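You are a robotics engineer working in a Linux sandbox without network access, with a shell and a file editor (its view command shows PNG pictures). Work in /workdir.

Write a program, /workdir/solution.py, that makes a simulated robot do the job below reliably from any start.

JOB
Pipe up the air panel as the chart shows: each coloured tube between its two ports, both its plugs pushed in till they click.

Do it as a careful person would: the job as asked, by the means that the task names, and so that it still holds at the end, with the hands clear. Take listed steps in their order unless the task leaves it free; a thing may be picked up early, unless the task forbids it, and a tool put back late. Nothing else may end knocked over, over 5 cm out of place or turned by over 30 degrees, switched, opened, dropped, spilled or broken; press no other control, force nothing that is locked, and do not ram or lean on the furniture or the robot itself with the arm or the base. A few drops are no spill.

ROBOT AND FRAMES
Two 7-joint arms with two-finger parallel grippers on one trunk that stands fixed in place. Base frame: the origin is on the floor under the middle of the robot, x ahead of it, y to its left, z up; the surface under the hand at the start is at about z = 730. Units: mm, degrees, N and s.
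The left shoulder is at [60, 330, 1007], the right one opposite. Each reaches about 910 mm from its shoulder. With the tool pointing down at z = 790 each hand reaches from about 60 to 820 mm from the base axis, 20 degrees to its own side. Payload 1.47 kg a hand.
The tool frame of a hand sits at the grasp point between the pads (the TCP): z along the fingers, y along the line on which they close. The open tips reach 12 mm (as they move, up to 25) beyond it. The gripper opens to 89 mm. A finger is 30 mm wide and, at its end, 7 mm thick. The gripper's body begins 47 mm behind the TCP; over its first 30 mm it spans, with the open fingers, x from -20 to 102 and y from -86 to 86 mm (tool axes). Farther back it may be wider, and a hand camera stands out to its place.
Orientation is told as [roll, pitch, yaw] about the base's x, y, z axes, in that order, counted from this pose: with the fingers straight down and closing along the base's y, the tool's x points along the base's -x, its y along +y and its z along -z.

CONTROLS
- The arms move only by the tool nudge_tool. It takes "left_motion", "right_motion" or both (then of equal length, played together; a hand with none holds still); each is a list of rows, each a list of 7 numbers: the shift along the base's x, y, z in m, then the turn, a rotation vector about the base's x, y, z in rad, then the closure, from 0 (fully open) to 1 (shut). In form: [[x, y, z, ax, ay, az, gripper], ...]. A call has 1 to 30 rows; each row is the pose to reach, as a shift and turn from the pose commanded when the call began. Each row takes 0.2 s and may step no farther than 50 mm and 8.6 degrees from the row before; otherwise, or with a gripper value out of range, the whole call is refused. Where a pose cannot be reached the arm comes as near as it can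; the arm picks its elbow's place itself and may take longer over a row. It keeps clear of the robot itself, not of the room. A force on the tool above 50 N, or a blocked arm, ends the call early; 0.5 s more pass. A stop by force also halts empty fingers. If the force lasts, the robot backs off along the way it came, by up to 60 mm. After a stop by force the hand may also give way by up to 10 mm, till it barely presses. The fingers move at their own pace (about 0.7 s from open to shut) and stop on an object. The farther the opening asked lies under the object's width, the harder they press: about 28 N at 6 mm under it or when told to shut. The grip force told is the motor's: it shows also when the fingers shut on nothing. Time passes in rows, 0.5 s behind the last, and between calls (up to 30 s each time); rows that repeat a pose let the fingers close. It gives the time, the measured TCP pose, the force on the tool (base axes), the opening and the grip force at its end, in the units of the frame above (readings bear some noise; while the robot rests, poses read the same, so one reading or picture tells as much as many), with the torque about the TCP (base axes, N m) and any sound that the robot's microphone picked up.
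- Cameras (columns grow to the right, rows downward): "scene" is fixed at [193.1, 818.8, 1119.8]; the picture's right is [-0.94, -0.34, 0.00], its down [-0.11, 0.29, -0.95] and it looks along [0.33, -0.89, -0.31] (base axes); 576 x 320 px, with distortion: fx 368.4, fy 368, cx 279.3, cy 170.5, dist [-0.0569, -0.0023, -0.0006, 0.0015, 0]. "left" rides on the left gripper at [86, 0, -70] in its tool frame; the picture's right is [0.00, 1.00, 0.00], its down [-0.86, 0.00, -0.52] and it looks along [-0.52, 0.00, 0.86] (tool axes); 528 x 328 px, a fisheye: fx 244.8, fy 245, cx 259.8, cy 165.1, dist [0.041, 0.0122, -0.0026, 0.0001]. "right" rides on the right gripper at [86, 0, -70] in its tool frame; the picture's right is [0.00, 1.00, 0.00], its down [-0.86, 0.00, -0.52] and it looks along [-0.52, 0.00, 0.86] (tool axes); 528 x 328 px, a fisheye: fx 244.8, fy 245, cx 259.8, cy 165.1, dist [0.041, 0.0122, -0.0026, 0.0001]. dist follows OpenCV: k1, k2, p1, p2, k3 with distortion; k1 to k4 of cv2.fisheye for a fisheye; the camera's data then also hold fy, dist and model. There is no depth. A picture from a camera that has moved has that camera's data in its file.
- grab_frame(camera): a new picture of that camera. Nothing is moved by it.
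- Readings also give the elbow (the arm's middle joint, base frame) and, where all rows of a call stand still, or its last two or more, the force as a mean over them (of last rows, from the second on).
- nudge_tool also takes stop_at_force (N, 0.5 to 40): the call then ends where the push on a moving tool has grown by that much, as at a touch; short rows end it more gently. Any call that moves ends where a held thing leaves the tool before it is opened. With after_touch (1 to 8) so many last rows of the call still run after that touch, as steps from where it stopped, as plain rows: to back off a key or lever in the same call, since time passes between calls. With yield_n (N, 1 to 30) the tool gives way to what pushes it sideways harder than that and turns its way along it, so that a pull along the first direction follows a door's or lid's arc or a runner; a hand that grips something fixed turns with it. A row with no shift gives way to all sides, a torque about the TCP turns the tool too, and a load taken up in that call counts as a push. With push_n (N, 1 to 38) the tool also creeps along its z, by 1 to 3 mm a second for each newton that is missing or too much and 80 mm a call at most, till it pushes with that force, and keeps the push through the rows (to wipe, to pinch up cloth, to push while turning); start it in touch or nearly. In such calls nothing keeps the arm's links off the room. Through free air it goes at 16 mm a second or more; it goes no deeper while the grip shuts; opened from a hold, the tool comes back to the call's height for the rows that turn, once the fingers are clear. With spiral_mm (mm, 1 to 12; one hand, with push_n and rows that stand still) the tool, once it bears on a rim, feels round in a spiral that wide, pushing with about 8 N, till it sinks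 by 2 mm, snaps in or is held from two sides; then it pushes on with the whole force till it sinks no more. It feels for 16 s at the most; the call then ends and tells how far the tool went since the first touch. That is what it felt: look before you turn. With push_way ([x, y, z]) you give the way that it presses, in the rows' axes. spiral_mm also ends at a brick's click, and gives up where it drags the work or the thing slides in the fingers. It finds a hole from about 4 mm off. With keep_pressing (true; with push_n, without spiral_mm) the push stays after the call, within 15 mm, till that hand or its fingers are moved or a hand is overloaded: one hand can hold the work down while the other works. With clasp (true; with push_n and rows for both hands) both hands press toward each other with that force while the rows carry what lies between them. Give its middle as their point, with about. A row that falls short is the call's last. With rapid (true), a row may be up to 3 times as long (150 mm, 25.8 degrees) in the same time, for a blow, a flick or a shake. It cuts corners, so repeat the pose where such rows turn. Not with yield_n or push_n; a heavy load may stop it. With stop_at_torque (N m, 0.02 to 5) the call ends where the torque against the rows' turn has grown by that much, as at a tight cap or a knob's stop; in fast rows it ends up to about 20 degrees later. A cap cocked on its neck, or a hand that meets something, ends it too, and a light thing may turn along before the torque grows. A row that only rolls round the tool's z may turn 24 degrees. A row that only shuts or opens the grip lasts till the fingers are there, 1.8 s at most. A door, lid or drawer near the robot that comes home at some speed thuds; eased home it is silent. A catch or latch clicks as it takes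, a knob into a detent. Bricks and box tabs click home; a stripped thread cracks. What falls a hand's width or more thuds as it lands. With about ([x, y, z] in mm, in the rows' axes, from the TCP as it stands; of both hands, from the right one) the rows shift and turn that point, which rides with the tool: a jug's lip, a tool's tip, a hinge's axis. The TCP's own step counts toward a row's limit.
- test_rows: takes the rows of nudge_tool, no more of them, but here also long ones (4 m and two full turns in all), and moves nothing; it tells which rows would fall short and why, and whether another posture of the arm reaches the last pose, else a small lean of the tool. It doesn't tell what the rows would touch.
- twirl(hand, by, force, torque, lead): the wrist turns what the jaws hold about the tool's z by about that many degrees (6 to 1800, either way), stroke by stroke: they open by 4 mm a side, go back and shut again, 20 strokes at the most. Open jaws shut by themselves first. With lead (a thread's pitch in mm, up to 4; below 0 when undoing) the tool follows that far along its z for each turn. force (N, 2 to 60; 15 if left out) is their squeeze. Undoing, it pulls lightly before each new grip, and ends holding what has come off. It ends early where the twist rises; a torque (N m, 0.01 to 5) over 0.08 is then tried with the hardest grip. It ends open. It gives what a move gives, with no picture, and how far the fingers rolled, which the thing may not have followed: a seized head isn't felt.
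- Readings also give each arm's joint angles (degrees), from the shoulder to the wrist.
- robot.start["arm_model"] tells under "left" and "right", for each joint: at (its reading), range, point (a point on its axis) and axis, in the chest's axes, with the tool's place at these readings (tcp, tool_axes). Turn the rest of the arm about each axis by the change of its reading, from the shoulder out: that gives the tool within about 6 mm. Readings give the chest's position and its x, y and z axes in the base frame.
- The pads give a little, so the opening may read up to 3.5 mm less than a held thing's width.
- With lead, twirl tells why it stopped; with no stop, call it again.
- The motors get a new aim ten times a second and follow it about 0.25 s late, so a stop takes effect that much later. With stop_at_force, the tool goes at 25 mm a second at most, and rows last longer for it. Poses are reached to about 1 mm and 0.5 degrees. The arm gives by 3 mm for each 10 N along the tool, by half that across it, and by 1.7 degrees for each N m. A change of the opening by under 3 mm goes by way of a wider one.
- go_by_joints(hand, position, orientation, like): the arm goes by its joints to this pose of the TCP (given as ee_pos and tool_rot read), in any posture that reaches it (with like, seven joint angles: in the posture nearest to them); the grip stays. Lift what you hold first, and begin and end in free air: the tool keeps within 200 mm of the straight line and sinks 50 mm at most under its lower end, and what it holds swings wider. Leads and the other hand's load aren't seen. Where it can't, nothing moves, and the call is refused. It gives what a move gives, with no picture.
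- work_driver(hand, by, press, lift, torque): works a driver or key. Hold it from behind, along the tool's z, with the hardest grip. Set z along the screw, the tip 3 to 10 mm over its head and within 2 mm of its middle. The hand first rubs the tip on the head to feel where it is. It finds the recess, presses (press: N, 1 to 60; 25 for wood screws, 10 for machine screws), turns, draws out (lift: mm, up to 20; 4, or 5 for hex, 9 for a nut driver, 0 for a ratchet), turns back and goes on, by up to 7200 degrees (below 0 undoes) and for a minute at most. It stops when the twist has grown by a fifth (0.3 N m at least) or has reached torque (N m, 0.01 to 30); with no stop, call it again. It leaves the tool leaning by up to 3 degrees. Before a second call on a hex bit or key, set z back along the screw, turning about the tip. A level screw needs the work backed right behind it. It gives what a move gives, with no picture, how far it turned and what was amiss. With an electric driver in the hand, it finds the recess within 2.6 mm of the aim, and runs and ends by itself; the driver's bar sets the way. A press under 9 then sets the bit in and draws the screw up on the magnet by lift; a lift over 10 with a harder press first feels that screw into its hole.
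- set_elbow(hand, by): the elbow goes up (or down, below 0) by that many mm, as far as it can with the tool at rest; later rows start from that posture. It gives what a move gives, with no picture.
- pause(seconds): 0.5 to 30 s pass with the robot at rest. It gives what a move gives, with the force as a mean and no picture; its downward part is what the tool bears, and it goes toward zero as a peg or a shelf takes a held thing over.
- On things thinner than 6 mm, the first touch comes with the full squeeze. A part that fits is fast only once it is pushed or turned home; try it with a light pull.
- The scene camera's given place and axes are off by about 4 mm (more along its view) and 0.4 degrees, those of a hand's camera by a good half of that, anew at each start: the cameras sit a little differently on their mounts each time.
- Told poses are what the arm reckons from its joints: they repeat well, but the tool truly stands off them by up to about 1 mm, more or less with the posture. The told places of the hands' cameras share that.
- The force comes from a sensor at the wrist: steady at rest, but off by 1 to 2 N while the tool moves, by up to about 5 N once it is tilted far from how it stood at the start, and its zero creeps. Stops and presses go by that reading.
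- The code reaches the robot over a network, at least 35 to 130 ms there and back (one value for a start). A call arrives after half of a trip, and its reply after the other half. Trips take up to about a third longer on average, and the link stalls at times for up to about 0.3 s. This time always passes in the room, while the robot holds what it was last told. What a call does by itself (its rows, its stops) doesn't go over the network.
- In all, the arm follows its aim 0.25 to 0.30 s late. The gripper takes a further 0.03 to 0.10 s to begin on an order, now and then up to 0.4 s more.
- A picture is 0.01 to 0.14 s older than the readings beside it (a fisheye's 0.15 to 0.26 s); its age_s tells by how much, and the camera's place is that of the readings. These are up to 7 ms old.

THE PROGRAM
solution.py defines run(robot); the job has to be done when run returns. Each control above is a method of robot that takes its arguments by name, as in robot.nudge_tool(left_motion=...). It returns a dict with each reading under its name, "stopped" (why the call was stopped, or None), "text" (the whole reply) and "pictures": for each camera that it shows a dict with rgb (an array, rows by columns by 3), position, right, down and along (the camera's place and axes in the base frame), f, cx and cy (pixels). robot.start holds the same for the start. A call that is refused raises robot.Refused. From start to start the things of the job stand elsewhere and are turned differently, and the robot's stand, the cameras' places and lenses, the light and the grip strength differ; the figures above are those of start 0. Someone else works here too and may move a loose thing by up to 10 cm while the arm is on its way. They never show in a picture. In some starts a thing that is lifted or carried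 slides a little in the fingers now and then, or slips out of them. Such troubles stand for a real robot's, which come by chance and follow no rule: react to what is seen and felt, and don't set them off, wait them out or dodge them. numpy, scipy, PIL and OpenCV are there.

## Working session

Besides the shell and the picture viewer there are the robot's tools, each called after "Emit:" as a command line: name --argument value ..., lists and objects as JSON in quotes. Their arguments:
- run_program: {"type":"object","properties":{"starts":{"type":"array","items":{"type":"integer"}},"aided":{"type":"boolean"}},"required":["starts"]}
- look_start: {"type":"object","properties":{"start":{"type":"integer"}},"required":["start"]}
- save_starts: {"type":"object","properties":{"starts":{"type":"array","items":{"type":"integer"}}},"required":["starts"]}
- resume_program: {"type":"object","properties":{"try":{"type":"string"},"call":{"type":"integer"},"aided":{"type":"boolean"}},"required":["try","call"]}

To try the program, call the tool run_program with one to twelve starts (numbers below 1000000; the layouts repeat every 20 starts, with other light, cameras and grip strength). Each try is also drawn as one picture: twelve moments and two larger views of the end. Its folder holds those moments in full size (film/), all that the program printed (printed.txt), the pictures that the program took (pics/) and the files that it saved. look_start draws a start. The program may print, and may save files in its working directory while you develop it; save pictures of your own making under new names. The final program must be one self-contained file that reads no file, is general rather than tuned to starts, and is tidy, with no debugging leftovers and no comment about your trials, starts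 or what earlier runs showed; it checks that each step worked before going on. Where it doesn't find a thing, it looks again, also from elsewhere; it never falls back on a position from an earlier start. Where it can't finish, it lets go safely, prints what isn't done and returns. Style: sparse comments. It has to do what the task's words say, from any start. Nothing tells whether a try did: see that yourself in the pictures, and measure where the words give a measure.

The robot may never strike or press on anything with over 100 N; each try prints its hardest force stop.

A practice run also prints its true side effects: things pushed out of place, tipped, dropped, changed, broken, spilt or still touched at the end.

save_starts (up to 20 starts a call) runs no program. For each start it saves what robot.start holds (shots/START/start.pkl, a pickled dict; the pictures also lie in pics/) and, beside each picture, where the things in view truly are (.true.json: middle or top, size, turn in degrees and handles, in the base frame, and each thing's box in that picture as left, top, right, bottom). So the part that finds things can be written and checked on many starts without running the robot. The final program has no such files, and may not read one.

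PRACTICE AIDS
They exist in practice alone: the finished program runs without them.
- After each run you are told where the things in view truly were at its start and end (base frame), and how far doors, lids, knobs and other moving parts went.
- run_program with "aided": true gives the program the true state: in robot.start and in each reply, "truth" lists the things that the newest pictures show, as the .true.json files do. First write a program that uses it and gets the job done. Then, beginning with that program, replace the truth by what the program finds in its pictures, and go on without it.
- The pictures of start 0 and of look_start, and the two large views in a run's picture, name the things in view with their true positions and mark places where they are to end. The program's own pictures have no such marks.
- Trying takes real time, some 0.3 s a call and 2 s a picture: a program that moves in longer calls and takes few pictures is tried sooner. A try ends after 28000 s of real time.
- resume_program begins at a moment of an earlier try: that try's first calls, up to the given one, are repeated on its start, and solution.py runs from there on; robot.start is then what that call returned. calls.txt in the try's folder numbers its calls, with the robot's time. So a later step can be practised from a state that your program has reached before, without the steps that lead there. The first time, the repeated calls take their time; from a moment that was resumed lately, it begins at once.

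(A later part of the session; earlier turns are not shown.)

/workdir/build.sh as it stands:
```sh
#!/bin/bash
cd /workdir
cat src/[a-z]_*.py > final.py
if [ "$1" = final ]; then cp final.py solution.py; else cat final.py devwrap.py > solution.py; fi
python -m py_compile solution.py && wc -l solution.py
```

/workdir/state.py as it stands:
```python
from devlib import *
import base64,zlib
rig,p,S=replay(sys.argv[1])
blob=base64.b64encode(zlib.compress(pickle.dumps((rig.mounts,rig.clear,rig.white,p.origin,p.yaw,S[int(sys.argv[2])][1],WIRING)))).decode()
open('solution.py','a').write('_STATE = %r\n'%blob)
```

```bash
cd /workdir && cut -c1-150 runs/019_start9/log.txt; ./build.sh && python state.py 018_start4 16
```

```text
SURVEY 1 call 7 views 4 seated [0, 1, 2, 3, 4, 5, 6, 7, 8, 9]
  tangle {}
PLAN None
    #8 t=990 r [524.2, -32.9, 914.7] [0.1, -0.1, -0.2] F [-0.3, 0.3, 0.2] w 88.8 j [-109, 136, -159]   
    #9 t=991 r [557.4, -30.8, 855.2] [-0.1, 0.0, -0.2] F [-0.3, 0.4, -0.1] w 22.0 j [-115, 139, -164]   
    #10 t=995 r [556.6, -31.7, 794.5] [-0.1, 0.0, -0.3] F [0.0, 0.2, 0.0] w 22.0 j [-118, 143, -167]   
    #11 t=997 r [555.9, -30.7, 793.5] [-0.1, 0.0, -0.2] F [-1.0, 0.1, 0.1] w 12.8 j [-118, 143, -167]   
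    #12 t=1003 r [539.5, -30.9, 794.2] [-0.1, 0.0, -0.3] F [-0.4, 0.3, 0.0] w 12.8 j [-115, 142, -166]   
    #13 t=1004 r [530.0, -30.9, 793.1] [0.2, 0.0, 0.1] F [-0.5, 0.2, 0.0] w 12.8 j [-114, 142, -166]   
  sight -> <green [  0.9  -0.  -19.9] h0 r3 s0.96> [584.2 -31.6 774.3] [-83.8   0.1  68.3] 
    #15 t=1006 r [554.4, -31.9, 793.3] [-0.1, 0.6, -0.4] F [-0.8, 0.2, 0.2] w 12.8 j [-117, 143, -167]   
    #16 t=1007 r [555.2, -31.2, 793.4] [-0.1, 0.5, 0.2] F [-0.8, 0.3, 0.4] w 12.8 j [-118, 143, -167]   
    #17 t=1009 r [558.9, -30.8, 792.1] [0.0, 1.4, 0.3] F [-0.6, 0.4, 0.2] w 12.8 j [-119, 143, -168]  stopped in row 7 (right hand): the force on the 
    #18 t=1010 r [551.6, -31.5, 793.3] [-0.1, 0.7, 0.3] F [-0.9, 0.1, 0.1] w 12.8 j [-117, 142, -167]   
    #19 t=1012 r [530.4, -31.0, 794.1] [0.1, -0.3, -0.3] F [-0.5, -0.1, -0.2] w 12.8 j [-113, 141, -166]   
  sight -> <green [  0.4   0.  -19.9] h0 r7 s0.97> [584.  -31.2 773.8] [-83.8   0.2  68.3] 
    #21 t=1013 r [553.2, -31.6, 793.3] [0.2, 4.1, -0.3] F [-0.7, -0.2, -0.1] w 12.8 j [-119, 143, -168]   
    #22 t=1014 r [555.6, -31.2, 794.4] [0.2, 4.1, -0.3] F [-0.5, 0.0, -0.1] w 12.8 j [-120, 143, -168]   
    #23 t=1016 r [560.9, -30.5, 793.2] [-0.4, 4.6, -0.2] F [-0.6, 0.3, 0.1] w 12.8 j [-120, 143, -168]  stopped in row 8 (right hand): the force on th
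    #24 t=1018 r [552.6, -30.7, 794.6] [-0.1, 4.2, -0.2] F [-0.6, -0.1, -0.1] w 12.4 j [-119, 143, -168]   
    #25 t=1019 r [529.2, -31.5, 794.1] [0.0, -0.2, -0.2] F [-0.5, -0.2, -0.4] w 12.4 j [-112, 140, -167]   
  sight -> <green [  0.2   0.1 -19.9] h0 r8 s0.97> [584.1 -30.9 774. ] [-83.8   0.1  68.3] 
    #27 t=1021 r [556.3, -31.0, 793.2] [0.0, 5.4, 0.0] F [-0.5, 0.3, 0.1] w 12.4 j [-120, 143, -169]   
    #28 t=1022 r [556.2, -31.2, 793.3] [0.0, 5.4, 0.0] F [-0.7, 0.0, 0.1] w 12.4 j [-120, 143, -168]   
    #29 t=1022 r [557.7, -30.5, 793.7] [-0.1, 5.9, -0.1] F [-5.9, -1.4, 2.5] w 12.4 j [-120, 143, -168]   
    #30 t=1028 r [566.9, -30.7, 793.7] [0.4, 15.2, 0.9] F [-1.2, -0.1, 0.4] w 12.4 j [-129, 146, -170]  stopped in row 2 (right hand): it sank and bea
    #31 t=1030 r [557.1, -30.6, 793.4] [0.4, 15.1, 0.8] F [-0.3, -0.2, 0.0] w 12.4 j [-127, 145, -170]   
    #32 t=1031 r [530.1, -31.8, 794.2] [0.2, 0.2, -0.1] F [-0.7, 0.0, -0.2] w 12.4 j [-112, 139, -168]   
  sight -> <green [ -2.7   0.5 -20. ] h0 r11 s0.97> [584.1 -30.2 774. ] [-83.8   0.   68.3] 
    #34 t=1032 r [557.5, -30.5, 792.3] [-0.1, 5.5, -0.1] F [-0.4, 0.0, -0.1] w 12.4 j [-119, 141, -169]   
    #35 t=1033 r [559.3, -30.4, 793.3] [0.0, 6.2, 0.0] F [-0.5, 0.2, 0.0] w 12.4 j [-120, 142, -169]   
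    #36 t=1034 r [561.4, -30.5, 791.7] [0.0, 6.6, 0.0] F [-4.0, 0.0, -1.6] w 12.4 j [-121, 142, -169]   
    #37 t=1044 r [569.1, -29.6, 797.8] [-1.8, 10.1, -0.8] F [-1.4, -0.4, 0.3] w 12.8 j [-123, 142, -168]  stopped in row 2 (right hand): it sank and b
    #38 t=1045 r [557.5, -29.2, 798.1] [-1.8, 10.2, -0.9] F [-0.5, -0.1, 0.1] w 12.4 j [-121, 141, -168]   
    #39 t=1046 r [529.8, -31.4, 793.2] [0.2, -0.2, -0.2] F [-0.6, 0.1, 0.0] w 12.4 j [-110, 137, -169]   
  insert -> False 
    #40 t=1050 r [510.1, -31.8, 761.9] [-0.1, 0.2, -0.1] F [-1.0, 0.0, 0.7] w 12.4 j [-109, 139, -170]  stopped in row 3 (right hand): the force on th
    #41 t=1051 r [510.1, -31.8, 761.9] [-0.1, 0.2, -0.1] F [-0.9, 0.0, 0.3] w 23.6 j [-109, 139, -170]   
    #42 t=1053 r [510.3, -31.2, 878.7] [-0.1, 0.2, -0.1] F [-0.6, 0.1, -0.4] w 23.6 j [-101, 128, -163]   
    #43 t=1054 r [464.2, -32.8, 938.8] [0.2, 0.0, 0.0] F [-0.6, 0.3, -0.3] w 88.4 j [-90, 123, -153]   
  try_seat -> False 
  check_seats [6] [0, 1, 2, 3, 4, 5, 7, 8, 9]
SURVEY 2 call 51 views 4 seated [0, 1, 2, 3, 4, 5, 7, 8, 9]
  tangle {}
PLAN left green y18 lead 0 port 6 at [507. -33.] to [530. -31.]
    #53 t=1070 l [530.6, 36.9, 845.5] [0.2, 12.1, 17.5] F [0.1, 0.2, 0.1] w 88.8 j [-18, 62, -110]   
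    #55 t=1071 l [506.5, -32.8, 830.0] [0.2, -0.2, 18.1] F [0.0, 0.0, -0.1] w 88.8 j [-7, 58, -95]   
  look_closely -> <green [513.7 -30.5 735.3] h18 r0 s0.92> true [515.0, -29.0, 736.0] h18 tilt90
    #57 t=1073 l [508.7, -31.9, 816.8] [-0.4, 0.1, 18.1] F [0.0, 0.2, 0.1] w 21.6 j [-7, 57, -95]   
    #58 t=1076 l [507.1, -32.2, 755.8] [0.2, 0.0, 18.3] F [0.2, 0.1, -0.1] w 21.6 j [-3, 51, -92]   
    #59 t=1077 l [507.1, -32.3, 756.0] [0.2, 0.0, 18.3] F [0.2, 0.0, 0.1] w 12.8 j [-3, 51, -92]   
  pick -> <green [  6.8  -0.  -20.7] h0 r0 s0.00> 
    #60 t=1081 l [507.2, -32.5, 816.0] [0.2, 0.0, 18.3] F [0.1, 0.1, -0.5] w 12.8 j [-6, 57, -95]   
    #61 t=1082 l [494.8, -32.1, 817.3] [-0.2, -0.2, 14.9] F [0.2, 0.0, -0.3] w 12.8 j [-8, 58, -97]   
    #62 t=1083 l [492.9, -31.2, 816.2] [0.0, 0.2, 3.6] F [0.0, 0.1, -0.2] w 12.8 j [-8, 60, -107]   
    #63 t=1085 l [530.2, -31.0, 817.2] [0.1, -0.1, -0.2] F [-0.1, -0.1, -0.2] w 12.8 j [-6, 58, -114]   
    #64 t=1087 l [529.7, -31.0, 794.1] [0.1, -0.1, -0.2] F [0.1, 0.0, 0.0] w 12.8 j [-6, 57, -113]   
  carry -> True 
  sight -> <green [  8.6  -0.3 -20.7] h0 r-1 s0.94> [584.5 -30.5 774.7] [-85.4  -0.7  69.9] 
    #66 t=1088 l [547.3, -30.2, 795.6] [-0.2, 0.3, -0.2] F [-0.2, 0.1, -0.5] w 12.8 j [-5, 56, -116]   
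    #67 t=1089 l [547.2, -30.3, 795.6] [0.1, -0.1, -0.2] F [0.0, -0.1, -0.4] w 12.8 j [-4, 56, -115]   
    #68 t=1093 l [565.3, -30.4, 794.7] [0.5, 0.6, -0.2] F [-0.8, 0.5, -0.2] w 12.8 j [-2, 55, -118] snap stopped in row 14 (left hand): the force on t
    #69 t=1094 l [565.4, -30.5, 794.8] [0.8, 1.0, -0.2] F [-11.2, 4.8, 3.5] w 12.8 j [-2, 55, -118]   
    #70 t=1096 l [565.3, -30.4, 794.7] [0.6, 0.7, -0.2] F [-3.6, 1.6, 0.9] w 12.8 j [-2, 55, -118]   
  insert -> True 
    #71 t=1097 l [566.6, -30.3, 794.8] [0.6, 0.7, -0.2] F [0.0, 0.0, -0.1] w 24.4 j [-2, 55, -118]   
    #72 t=1099 l [567.3, -30.9, 878.8] [-0.2, 0.7, -0.2] F [-0.1, 0.1, -0.3] w 24.4 j [-3, 59, -121]   
    #73 t=1100 l [463.3, -29.4, 939.1] [-0.1, -0.2, 0.0] F [-0.1, 0.2, 0.2] w 88.8 j [-17, 73, -114]   
  carry_out -> True 
SURVEY 3 call 80 views 4 seated [0, 1, 2, 3, 4, 5, 6, 7, 8, 9]
  tangle {}
PLAN None
  check_seats [6] [0, 1, 2, 3, 4, 5, 6, 7, 8, 9]
END real 362 s
1486 solution.py
```

Emit:
resume_program --try "018_start4" --call 476 --aided true

```text
start 4: the program ran to its end; ended at 1111 s after 82 calls; force stops 0; side effects: none; picture: runs/020_start4/film.png
truly, at the start (base frame, mm): blue air tube middle [334.0, 28.0, 734.0]; blue plug middle [467.0, 47.0, 736.0], turned -102.0 degrees; blue plug middle [450.0, -42.0, 736.0], turned -102.0 degrees; red air tube middle [370.0, -247.0, 733.0]; red plug middle [503.0, -226.0, 736.0], turned -101.0 degrees; red plug middle [486.0, -315.0, 736.0], turned -101.0 degrees; yellow air tube middle [376.0, 401.0, 733.0]; yellow plug middle [510.0, 381.0, 736.0], turned -118.0 degrees; yellow plug middle [467.0, 302.0, 736.0], turned -118.0 degrees; green air tube middle [371.0, 225.0, 733.0]; green plug middle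 [505.0, 210.0, 736.0], turned -116.0 degrees; green plug middle [466.0, 129.0, 736.0], turned -116.0 degrees; black air tube middle [410.0, -38.0, 733.0]; black plug middle [542.0, -13.0, 736.0], turned -99.0 degrees; black plug middle [529.0, -102.0, 736.0], turned -99.0 degrees
truly, at the end (base frame, mm): blue air tube middle [471.0, 240.0, 751.0]; blue plug middle [574.0, 380.0, 775.0], turned -90.0 degrees; blue plug middle [574.0, 95.0, 775.0], turned -90.0 degrees; red air tube middle [468.0, 153.0, 755.0]; red plug middle [574.0, 295.0, 775.0], turned -90.0 degrees; red plug middle [574.0, 10.0, 775.0], turned -90.0 degrees; yellow air tube middle [453.0, 116.0, 748.0]; yellow plug middle [574.0, 190.0, 775.0], turned -90.0 degrees; yellow plug middle [574.0, 50.0, 775.0], turned -90.0 degrees; green air tube middle [460.0, -150.0, 754.0]; green plug middle [574.0, -30.0, 775.0], turned -90.0 degrees; green plug middle [574.0, -270.0, 775.0], turned -90.0 degrees; black air tube middle [450.0, -97.0, 750.0]; black plug middle [574.0, -70.0, 775.0], turned -90.0 degrees; black plug middle [574.0, -140.0, 775.0], turned -90.0 degrees
```

```bash
cd /workdir && cut -c1-150 runs/020_start4/log.txt; ./build.sh final
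```

```text
SURVEY 1 call 7 views 4 seated [0, 1, 2, 3, 4, 5, 6, 7, 8, 9]
  tangle {}
PLAN None
    #8 t=993 l [525.7, 189.6, 913.0] [0.2, 0.1, -0.1] F [-0.2, 0.1, 0.1] w 88.8 j [-56, 94, -124]   
    #9 t=994 l [558.5, 190.4, 855.1] [-0.2, 0.3, -0.2] F [0.1, 0.2, 0.1] w 21.6 j [-50, 85, -125]   
    #10 t=998 l [557.4, 189.7, 793.8] [0.2, -0.2, 0.2] F [-0.1, 0.1, 0.0] w 21.6 j [-48, 78, -122]   
    #11 t=999 l [557.1, 190.8, 793.5] [0.3, -0.1, 0.4] F [-0.4, 2.6, 0.0] w 12.8 j [-48, 78, -122]   
    #12 t=1005 l [540.8, 189.2, 793.1] [0.2, -0.2, 0.2] F [0.2, 0.2, 0.2] w 12.8 j [-50, 79, -120]   
    #13 t=1006 l [530.6, 190.5, 792.9] [-0.3, -0.1, -0.2] F [0.1, 0.1, -0.2] w 12.8 j [-52, 79, -120]   
  sight -> <yellow [  5.1  -0.2 -19. ] h0 r6 s0.97> [586.8 190.7 775.9] [-82.4   0.5  70.9] 
    #15 t=1008 l [553.9, 190.4, 794.2] [0.5, 3.5, 0.2] F [-0.4, 0.2, 0.2] w 12.8 j [-46, 77, -124]   
    #16 t=1009 l [554.0, 191.4, 794.4] [0.0, 3.6, 0.2] F [-0.4, 0.1, 0.2] w 12.8 j [-46, 78, -124]   
    #17 t=1011 l [562.5, 191.0, 793.5] [0.0, 3.9, 0.0] F [-0.4, 0.0, 0.2] w 12.8 j [-45, 77, -126]  stopped in row 9 (left hand): the force on the too
    #18 t=1013 l [551.5, 191.6, 794.7] [-0.2, 3.3, 0.0] F [0.2, 0.2, -0.1] w 12.8 j [-47, 77, -124]   
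    #19 t=1014 l [531.0, 190.2, 793.2] [0.0, 0.3, 0.0] F [0.2, 0.3, 0.0] w 12.8 j [-51, 79, -120]   
  sight -> <yellow [  5.1  -0.3 -18.2] h0 r10 s0.96> [586.7 190.6 775.6] [-82.5   0.5  70.8] 
    #21 t=1016 l [556.7, 190.3, 789.2] [0.0, 6.0, -0.1] F [-3.5, 0.4, 0.7] w 12.8 j [-44, 76, -126]   
    #22 t=1017 l [556.7, 190.3, 789.2] [0.0, 6.1, -0.1] F [-4.1, -0.1, 0.1] w 12.8 j [-44, 76, -126]   
    #23 t=1019 l [557.0, 190.8, 789.3] [0.2, 6.5, -0.1] F [-3.2, 0.9, 0.7] w 12.8 j [-44, 75, -127]  stopped in row 5 (left hand): the force on the to
    #24 t=1020 l [549.6, 191.5, 790.0] [0.1, 6.0, -0.1] F [0.1, 0.4, 0.2] w 12.8 j [-45, 76, -126]   
    #25 t=1021 l [531.0, 189.5, 792.7] [0.0, -0.1, 0.3] F [0.1, 0.1, 0.2] w 12.8 j [-51, 78, -120]   
  sight -> <yellow [  4.6  -0.4 -17.6] h0 r12 s0.94> [586.6 190.4 775.5] [-82.4   0.5  70.8] 
    #27 t=1023 l [552.5, 190.4, 794.2] [0.0, 5.8, 0.0] F [0.1, 0.3, 0.1] w 12.8 j [-45, 76, -126]   
    #28 t=1024 l [551.7, 192.1, 793.0] [0.0, 5.8, 0.0] F [-0.3, 0.0, 0.3] w 12.8 j [-45, 76, -126]   
    #29 t=1025 l [555.4, 191.2, 792.9] [0.0, 5.8, 0.0] F [0.0, 0.0, 0.1] w 12.8 j [-44, 75, -127]   
    #30 t=1031 l [570.2, 191.1, 797.5] [-0.1, 12.0, -0.1] F [-1.3, 0.5, 0.3] w 12.8 j [-39, 73, -132]  stopped in row 2 (left hand): it sank and bears
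    #31 t=1033 l [570.1, 191.1, 797.5] [-0.1, 12.1, -0.1] F [-1.2, 0.4, 0.0] w 12.8 j [-38, 73, -132]  stopped in row 6 (left hand): the force on the 
    #32 t=1035 l [551.6, 191.3, 797.0] [-0.1, 12.2, -0.1] F [0.2, 0.1, -0.1] w 12.8 j [-41, 74, -130]   
    #33 t=1036 l [531.0, 189.0, 793.2] [0.0, 0.2, 0.0] F [0.0, 0.4, 0.1] w 12.8 j [-50, 77, -121]   
  sight -> <yellow [  4.4  -0.3 -17.4] h0 r13 s0.92> [586.8 190.3 775.7] [-82.4   0.6  70.8] 
    #35 t=1038 l [552.7, 191.2, 793.7] [0.0, 5.9, 0.0] F [-0.1, 0.3, -0.3] w 12.8 j [-44, 74, -127]   
    #36 t=1039 l [551.7, 190.4, 793.6] [0.0, 5.8, 0.0] F [-0.3, 0.2, 0.1] w 12.8 j [-44, 74, -127]   
    #37 t=1040 l [556.2, 191.0, 793.8] [0.0, 5.8, 0.0] F [0.3, 0.7, 0.1] w 12.8 j [-44, 74, -127]   
    #38 t=1044 l [569.9, 190.3, 797.2] [0.9, 12.3, 0.2] F [-0.6, 0.7, 0.0] w 12.8 j [-37, 72, -132]  stopped in row 2 (left hand): it sank and bears a
    #39 t=1046 l [569.9, 190.3, 797.2] [1.0, 12.4, 0.1] F [-1.0, 0.6, 0.0] w 12.8 j [-37, 71, -132]  stopped in row 7 (left hand): the force on the to
    #40 t=1048 l [551.6, 190.2, 797.5] [1.0, 12.5, 0.1] F [-0.1, -0.1, -0.1] w 12.8 j [-40, 72, -131]   
    #41 t=1049 l [530.7, 190.2, 792.8] [0.0, 0.0, 0.3] F [0.0, 0.1, -0.2] w 12.8 j [-50, 75, -122]   
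  insert -> False 
    #42 t=1052 l [510.3, 190.2, 761.7] [0.0, 0.1, 0.3] F [-0.2, 0.2, 1.0] w 12.8 j [-50, 73, -118]  stopped in row 3 (left hand): the force on the too
    #43 t=1053 l [510.3, 190.3, 761.7] [0.0, 0.1, 0.3] F [-0.2, 0.2, 0.0] w 23.6 j [-50, 73, -118]   
    #44 t=1055 l [510.4, 190.8, 877.9] [0.1, 0.1, 0.3] F [-0.2, 0.1, -0.2] w 23.6 j [-58, 89, -124]   
    #45 t=1056 l [464.8, 189.8, 938.0] [-0.1, -0.2, 0.3] F [0.0, 0.2, 0.2] w 88.3 j [-69, 104, -123]   
  try_seat -> False 
  check_seats [2] [0, 1, 3, 4, 5, 6, 7, 8, 9]
SURVEY 2 call 53 views 4 seated [0, 1, 3, 4, 5, 6, 7, 8, 9]
  tangle {}
PLAN left yellow y2 lead 0 port 2 at [512. 189.] to [531. 190.]
    #55 t=1071 l [555.7, 250.3, 844.2] [0.1, 11.8, 2.5] F [0.0, 0.2, -0.2] w 88.3 j [-51, 81, -133]   
    #57 t=1073 l [511.6, 188.1, 829.6] [0.0, 0.4, 1.9] F [-0.1, 0.2, 0.0] w 88.3 j [-55, 85, -118]   
  look_closely -> <yellow [520.  188.7 734.6] h2 r0 s0.97> true [519.0, 189.0, 736.0] h1 tilt90
    #59 t=1074 l [514.0, 189.2, 817.0] [-0.1, -0.1, 1.8] F [-0.1, 0.3, 0.1] w 22.3 j [-54, 83, -118]   
    #60 t=1077 l [513.9, 188.6, 756.1] [-0.1, 0.0, 1.6] F [-0.1, 0.0, 0.5] w 22.3 j [-51, 75, -115]  stopped in row 3 (left hand): the force on the to
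    #61 t=1079 l [513.9, 188.6, 756.1] [-0.1, 0.0, 1.6] F [0.0, 0.2, 0.2] w 12.8 j [-51, 75, -115]   
  pick -> <yellow [  6.1  -0.  -21.5] h0 r0 s0.00> 
    #62 t=1082 l [514.1, 188.2, 815.8] [0.0, -0.1, 1.6] F [-0.2, 0.4, -0.2] w 12.8 j [-54, 82, -118]   
    #63 t=1083 l [495.3, 189.5, 816.2] [0.0, -0.1, 1.6] F [0.3, 0.1, -0.2] w 12.8 j [-57, 84, -117]   
    #64 t=1084 l [494.5, 189.5, 816.0] [0.0, -0.1, 0.4] F [0.0, 0.3, -0.2] w 12.8 j [-57, 84, -118]   
    #65 t=1087 l [531.0, 190.0, 815.7] [0.0, 0.4, -0.2] F [-0.3, 0.2, -0.2] w 12.8 j [-52, 81, -122]   
    #66 t=1088 l [531.1, 190.2, 794.1] [0.0, -0.1, -0.1] F [0.1, 0.3, 0.0] w 12.8 j [-51, 78, -121]   
  carry -> True 
  sight -> <yellow [  8.3  -0.4 -20.7] h0 r2 s0.86> [586.8 190.5 775.8] [-82.4   0.6  70.8] 
    #68 t=1090 l [550.4, 190.8, 795.3] [0.0, -0.1, -0.1] F [-0.3, 0.1, -0.1] w 12.8 j [-49, 78, -122]   
    #69 t=1091 l [549.1, 190.8, 795.4] [0.0, -0.1, -0.1] F [0.0, 0.2, -0.1] w 12.8 j [-49, 78, -122]   
    #70 t=1094 l [569.8, 190.8, 795.1] [0.2, 0.8, 0.1] F [-13.3, 2.8, 2.9] w 12.8 j [-45, 76, -125] snap  
    #71 t=1096 l [569.8, 190.8, 795.1] [0.2, 0.8, 0.1] F [-13.3, 2.9, 3.0] w 12.8 j [-45, 76, -125]   
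    #72 t=1097 l [569.6, 190.9, 794.9] [0.0, 0.3, 0.2] F [0.0, -0.4, -2.6] w 12.8 j [-46, 76, -124]   
  insert -> True 
    #73 t=1099 l [569.5, 190.9, 795.7] [0.0, 0.3, 0.2] F [0.0, 0.1, 0.2] w 23.6 j [-46, 76, -124]   
    #74 t=1100 l [569.8, 191.0, 878.3] [0.0, 0.1, 0.1] F [-0.2, 0.2, -0.1] w 23.6 j [-48, 84, -127]   
    #75 t=1102 l [465.0, 191.2, 938.1] [0.0, 0.0, 0.2] F [0.1, 0.2, -0.1] w 88.8 j [-67, 105, -121]   
  carry_out -> True 
SURVEY 3 call 82 views 4 seated [0, 1, 2, 3, 4, 5, 6, 7, 8, 9]
  tangle {}
PLAN None
  check_seats [2] [0, 1, 2, 3, 4, 5, 6, 7, 8, 9]
END real 377 s
1348 solution.py
```

```bash
cd /workdir; ls; wc -l src/*.py; cat src/g_job.py
```

```text
__pycache__
brief.sh
build.sh
cr.pkl
cross.py
dev.py
devlib.py
devwrap.py
ed.py
exp1.py
exp2.py
exp3.py
f_job_old.py
final.py
ins.py
kin.py
lay.pkl
lay.py
lib.py
mont.py
mot.py
mounts.pkl
pics
runs
shots
solution.py
src
src_v1
src_v2
src_v3
src_v4
src_v5
start0
state.py
t1.py
t10.py
t11.py
t12.py
t13.py
t14.py
t15.py
t16.py
t17.py
t18.py
t19.py
t2.py
t20.py
t3.py
t4.py
t5.py
t6.py
t7.py
t8.py
t9.py
top.py
tops.py
v
   51 src/a_head.py
  123 src/b_view.py
  121 src/c_panel.py
  302 src/d_plugs.py
  162 src/e_rig.py
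  292 src/f_plan.py
  293 src/g_job.py
    4 src/z_run.py
 1348 total


# ---------------------------------------------------------------- the job

GUARD = 4.0  # a plug's latch holds about twice this pull
LEAST_PLUG, MOST_PLUG = 11.0, 14.5  # finger opening on a plug's body
GIVE = 0.45  # of the arm behind a plug, in mm for each newton
ELBOW_OUT = [-122, 62, 135, 146, -48, 85, -130]
MOST_MOVES = 45


class Job:
    def __init__(self, robot):
        self.rig = Rig(robot)
        self.panel = self.plan = self.survey = None
        self.tried = []

    # ---- looking

    def park(self):
        """Takes both hands out of the way, and undoes the drift of their elbows."""
        poses = {hand: Pose(np.array([370.0, 380.0 * SIDE[hand], 980.0]), 15 * SIDE[hand], -10) for hand in HANDS}
        self.rig.grip = dict.fromkeys(HANDS, 0.0)
        self.rig.move_both({hand: [pose] for hand, pose in poses.items()})
        for hand, pose in poses.items():
            if np.abs(np.array(self.rig.reply[hand + "_joint angles"]) - ELBOW_OUT).max() > 20:
                self.rig.set_posture(hand, pose, ELBOW_OUT)

    def look_round(self, shift=0.0):
        """Four pictures of the table before the panel."""
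        outer = {h: Pose(self.panel.place(150 + shift, 320 * SIDE[h] + shift, 270), 0, 20) for h in HANDS}
        inner = {h: Pose(self.panel.place(230 - shift, 120 * SIDE[h] + shift, 240), 0, -10) for h in HANDS}
        views = []
        self.rig.grip = dict.fromkeys(HANDS, 0.0)
        for left, right in ((outer, inner), (inner, outer)):
            self.rig.move_both({"left": [left["left"]], "right": [right["right"]]})
            views += [self.rig.look(hand) for hand in HANDS]
        return views

    def locate_panel(self):
        rig = self.rig
        self.park()
        views = [View(rig.robot.start["pictures"][h], h, rig.robot.start[h + "_ee_pos"]) for h in HANDS]
        views += [rig.snap(hand) for hand in HANDS]
        for x, y, pitch in ((400, 50, -35), (330, -50, -25), (420, 150, -20)):
            rig.move_both({h: [Pose(np.array([x, y + 200.0 * SIDE[h], 900.0]), 0, pitch)] for h in HANDS})
            views += [rig.snap(hand) for hand in HANDS]
            rig.calibrate(views)
            found = adjust(find_panel(views), views, rig.mounts)
            if found:
                self.panel = found[0]
                views += self.look_round()
                rig.calibrate(views)
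                self.panel, rig.mounts = adjust(self.panel, views, rig.mounts) or found
                return True
        return False

    def read_wiring(self):
        for hand, gap, offset, height in (("left", 70, 60, 235), ("right", 70, -40, 235), ("left", 30, 160, 260),
                                          ("right", 140, -120, 220), ("left", 140, 0, 260)):
            self.park()
            self.rig.move(hand, Pose(self.panel.place(gap, offset, height), 0, -48))
            wiring = read_chart(self.rig.look(hand), self.panel)
            if wiring:
                return wiring
        return None

    def take_stock(self, shift):
        """Finds every loose plug and the run of each tube, from more places if a plug is missing."""
        plan, views, corner = self.plan, [], self.panel.origin[:2]
        for more in (0.0, 30.0, -30.0):
            views += self.look_round(shift + more)
            self.survey = Survey(views, self.panel, corner + [-400, -640], corner + [10, 620])
            plan.tubes, missing = {}, 0
            for colour, ports in plan.wiring.items():
                ends = [plan.seat(colour, k) for k in ports if k in plan.seated]
                plan.loose[colour] = self.survey.plugs(colour, 2 - len(ends), [end.centre for end in ends])
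                ends += plan.loose[colour]
                missing += 2 - len(ends)
                if ends:
                    plan.tubes[colour] = self.survey.tube(ends)
            if not missing:
                break
        unfinished = [tube for colour, tube in plan.tubes.items() if not plan.seated.issuperset(plan.wiring[colour])]
        for a, b in itertools.combinations(unfinished, 2):
            find_crossings(views, a, b)
        self.park()

    def look_closely(self, hand, plug, yaw):
        """The plug's pose from near by, or None if it is no longer there."""
        hover = self.plan.grasp_pose(plug, yaw).shifted(75 * UP)
        aside = self.plan.set_back(hover.shifted(15 * UP + 45 * unit(yaw) + 60 * unit(yaw + 90 * SIDE[hand])), 30)
        aside.pitch = 12
        views = []
        for path in ([aside.shifted(50 * UP), aside], [hover]):
            self.rig.move(hand, *path, width=89)
            views.append(self.rig.look(hand))
        seen = fit_plug(views, plug.colour, plug.centre, self.panel.table, [plug.heading, plug.heading + 180])
        if seen is None or seen.score < 0.5 or np.linalg.norm(seen.centre - plug.centre) > 12:
            return None
        return seen if abs(wrap(seen.heading - plug.heading)) < 25 else None

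    def sight(self, hand, held, k):
        """From one picture: the held plug's pose in the hand, the port's place, and the camera's in the hand."""
        rig = self.rig
        view = rig.look(hand)
        rot, tcp = rig.rot(hand), rig.pos(hand)
        port = self.panel.port(k)
        ring = find_ring(view, self.panel, port, 5.0)
        if ring is not None:
            ray = (ring - view.pos) / np.linalg.norm(ring - view.pos)
            port = view.pos + ray * ((port - view.pos) @ ray)
        view.pos, view.axes = rot.inv().apply(view.pos - tcp), rot.inv().apply(view.axes)
        return fit_held(view, held), port, view.pos

    # ---- handling

    def close_on(self, hand, grasp, least, most):
        """Comes down with narrow fingers and shuts them; gives whether they hold a thing of some width."""
        rig = self.rig
        rig.move(hand, grasp.shifted(62 * UP), width=NARROW)
        if not rig.is_at(hand, grasp.shifted(62 * UP)):
            return False
        rig.move(hand, grasp, stop_at_force=GUARD)
        if np.linalg.norm(rig.pos(hand) - grasp.pos) > 3.5:
            return False
        rig.set_grip(hand, 0)
        return least < rig.width(hand) < most

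    def pick(self, move):
        """Takes a plug; gives its pose in the hand's own upright axes, or None."""
        rig, hand, plug = self.rig, move.hand, move.plug
        seen = self.look_closely(hand, plug, move.grasp.yaw)
        if seen is None:
            return None
        grasp = self.plan.grasp_pose(seen, move.grasp.yaw + wrap(seen.heading - plug.heading))
        if not self.close_on(hand, grasp, LEAST_PLUG, MOST_PLUG):
            return None
        back = rig.rot(hand).inv()
        centre, axis = back.apply(seen.centre - rig.pos(hand)), back.apply(seen.axis)
        return Plug(plug.colour, centre * [1, 0, 1], 0, math.degrees(math.asin(axis[2])))

    def pinch(self, move):
        self.rig.move(move.hand, move.grasp.shifted(140 * UP))
        return self.close_on(move.hand, move.grasp, 1.5, 5.5)

    def carry(self, move):
        """Takes what is held to the move's end; False if it snags or slips out, or the arm falls short."""
        rig, hand = self.rig, move.hand
        least = 0.6 * rig.width(hand)
        drawing, laying, closing = self.plan.route(move, rig.pose(hand))
        for pose in drawing:
            rig.move(hand, pose, stop_at_force=GUARD)
            if not rig.is_at(hand, pose) or rig.width(hand) < least:
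                return False
        if laying:
            rig.move(hand, *laying, stride=20)
            if rig.width(hand) > least:
                rig.move(hand, *closing, stop_at_force=GUARD)
        return rig.is_at(hand, move.end) and rig.width(hand) > least

    def lay_down(self, hand):
        """Puts whatever is held on the table."""
        here = self.rig.pose(hand)
        if self.rig.width(hand) > 1.5:
            back = self.plan.set_back(here, 75)
            self.rig.move(hand, back, self.plan.on_table(back.pos, here.yaw, 30), stop_at_force=GUARD + 2)

    def withdraw(self, hand):
        """Lets go and rises clear of the tubes and the panel."""
        rig = self.rig
        rig.set_grip(hand, NARROW + 2)
        here = rig.pose(hand)
        risen = here.shifted(max(self.panel.table + 150 - here.pos[2], 0) * UP)
        rig.move(hand, risen, stride=20)
        rig.move(hand, self.plan.on_table(self.plan.set_back(risen, 120).pos, 0, 210), width=89)

    def push_home(self, hand, tip, port, feel):
        """Pushes a plug in from just before its port; gives whether it clicked, and how deep it went."""
        rig, inward = self.rig, self.panel.inward
        rig.heard = ""
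        if feel:
            rig.nudge(hand, 4 * inward)
            rig.nudge(hand, np.zeros(3), push_n=18, push_way=inward.tolist(), spiral_mm=6)
        else:
            rig.nudge(hand, (5 + TRAVEL + 9) * inward, count=13, stop_at_force=15)
        depth = (rig.pos(hand) + rig.rot(hand).apply(tip) - port) @ inward
        if depth > 6 and "snap" not in rig.heard:
            rig.nudge(hand, 16 * inward, count=10, stop_at_force=22)
        return "snap" in rig.heard, depth

    def bed_in(self, hand):
        """Presses a plug to the bottom of its port and eases off, as the recoil of a stop may draw it back."""
        rig, inward = self.rig, self.panel.inward
        for push in (13, 2):
            rig.nudge(hand, GIVE * (push + rig.force(hand) @ inward) * inward, count=3, hold=2)

    def insert(self, hand, held, k):
        """Aims by eye; where a try meets the panel, that touch tells how far the tip truly stands ahead."""
        rig, inward, ahead = self.rig, self.panel.inward, None
        for attempt in range(4):
            held, port, eye = self.sight(hand, held, k)
            if held is None or rig.width(hand) < LEAST_PLUG:
                return False
            tip = held.at(TIP)
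            if ahead is not None:
                tip = eye + (tip - eye) * (ahead - eye[0]) / (tip - eye)[0]
            pitch = float(np.clip(held.rise - np.clip(held.rise, -2.5, 2.5), -15, 6))
            aim = Pose(port - 5 * inward, self.panel.yaw, pitch)
            aim.pos = aim.pos - aim.rot.apply(tip)
            rig.move(hand, aim, stride=10)
            rig.move(hand, aim)
            if rig.width(hand) < LEAST_PLUG:
                return False
            clicked, depth = self.push_home(hand, tip, port, feel=attempt > 1)
            if clicked:
                self.bed_in(hand)
                return True
            if depth < 6:
                ahead = tip[0] - depth
            rig.nudge(hand, -(max(depth, 0) + 8) * inward, count=4)
            rig.move(hand, self.plan.port_pose(k, STANDOFF), stride=10)
        return False

    def carry_out(self, move):
        held = self.pinch(move) if move.lead else self.pick(move)
        done = bool(held) and self.carry(move) and (move.port is None or self.insert(move.hand, held, move.port))
        if held and not done:
            self.lay_down(move.hand)
        self.withdraw(move.hand)
        return done

    def try_seat(self, colour, k):
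        """Tries the plug in a port with a light pull and puts it home again; False if it is not in after that."""
        rig, inward, grasp = self.rig, self.panel.inward, self.plan.port_pose(k, -3)
        hand = max(HANDS, key=lambda h: spare_reach(h, grasp))
        rig.move(hand, self.plan.set_back(grasp, 60).shifted(120 * UP))
        home = self.close_on(hand, grasp, LEAST_PLUG, MOST_PLUG)
        if home and rig.nudge(hand, -17 * inward, count=28, stop_at_force=GUARD + 1.5):
            rig.move(hand, self.plan.port_pose(k, STANDOFF), stride=10)
            home = self.insert(hand, Plug(colour, np.array([10.0, 0.0, -GRIP_DEPTH]), 0), k)
            if not home:
                self.lay_down(hand)
        elif home:
            rig.nudge(hand, 24 * inward, count=14, stop_at_force=22)
            self.bed_in(hand)
        self.withdraw(hand)
        self.park()
        return home

    def check_seats(self):
        """Tries each plug that stands out of its port or is not seen there; gives whether there was any."""
        plan, before = self.plan, len(self.tried)
        for colour, ports in plan.wiring.items():
            for k in plan.seated.intersection(ports):
                seat = plan.seat(colour, k)
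                seen = fit_plug(self.survey.views, colour, seat.centre, self.panel.table, [seat.heading])
                there = seen is not None and seen.score > 0.3 and np.linalg.norm(seen.centre - seat.centre) < 4
                if self.tried.count(k) < 2 and not (there and self.panel.gap(seen.centre) < SHOULDER_AT + 1.5):
                    self.tried.append(k)
                    if not self.try_seat(colour, k) and not there:
                        plan.seated.remove(k)
        return len(self.tried) > before

    def next_move(self):
        return next((m for m in self.plan.moves() if self.rig.can_reach(m.hand, self.plan.path(m))), None)

    def work(self):
        if not self.locate_panel():
            print("Not done: the panel's ports were not found.")
            return
        wiring = self.read_wiring()
        if not wiring:
            print("Not done: the chart could not be read.")
            return
        plan = self.plan = Planner(self.panel, wiring)
        colours = {k: colour for colour, ports in wiring.items() for k in ports}
        idle = 0
        for _ in range(MOST_MOVES):
            self.take_stock(shift=(0, 15, -15)[idle])
            move = self.next_move()
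            if move is not None:
                idle = 0
                if self.carry_out(move) and move.port is not None:
                    plan.seated.add(move.port)
                else:
                    plan.setbacks.append((move.plug.colour, move.grasp.pos))
            elif not self.check_seats():
                idle += 1
                if idle == 3 or plan.seated == set(colours):
                    break
        for k in sorted(set(colours) - plan.seated):
            print(f"Not done: the {colours[k]} tube is not in port {PORT_NAMES[k]}.")
```

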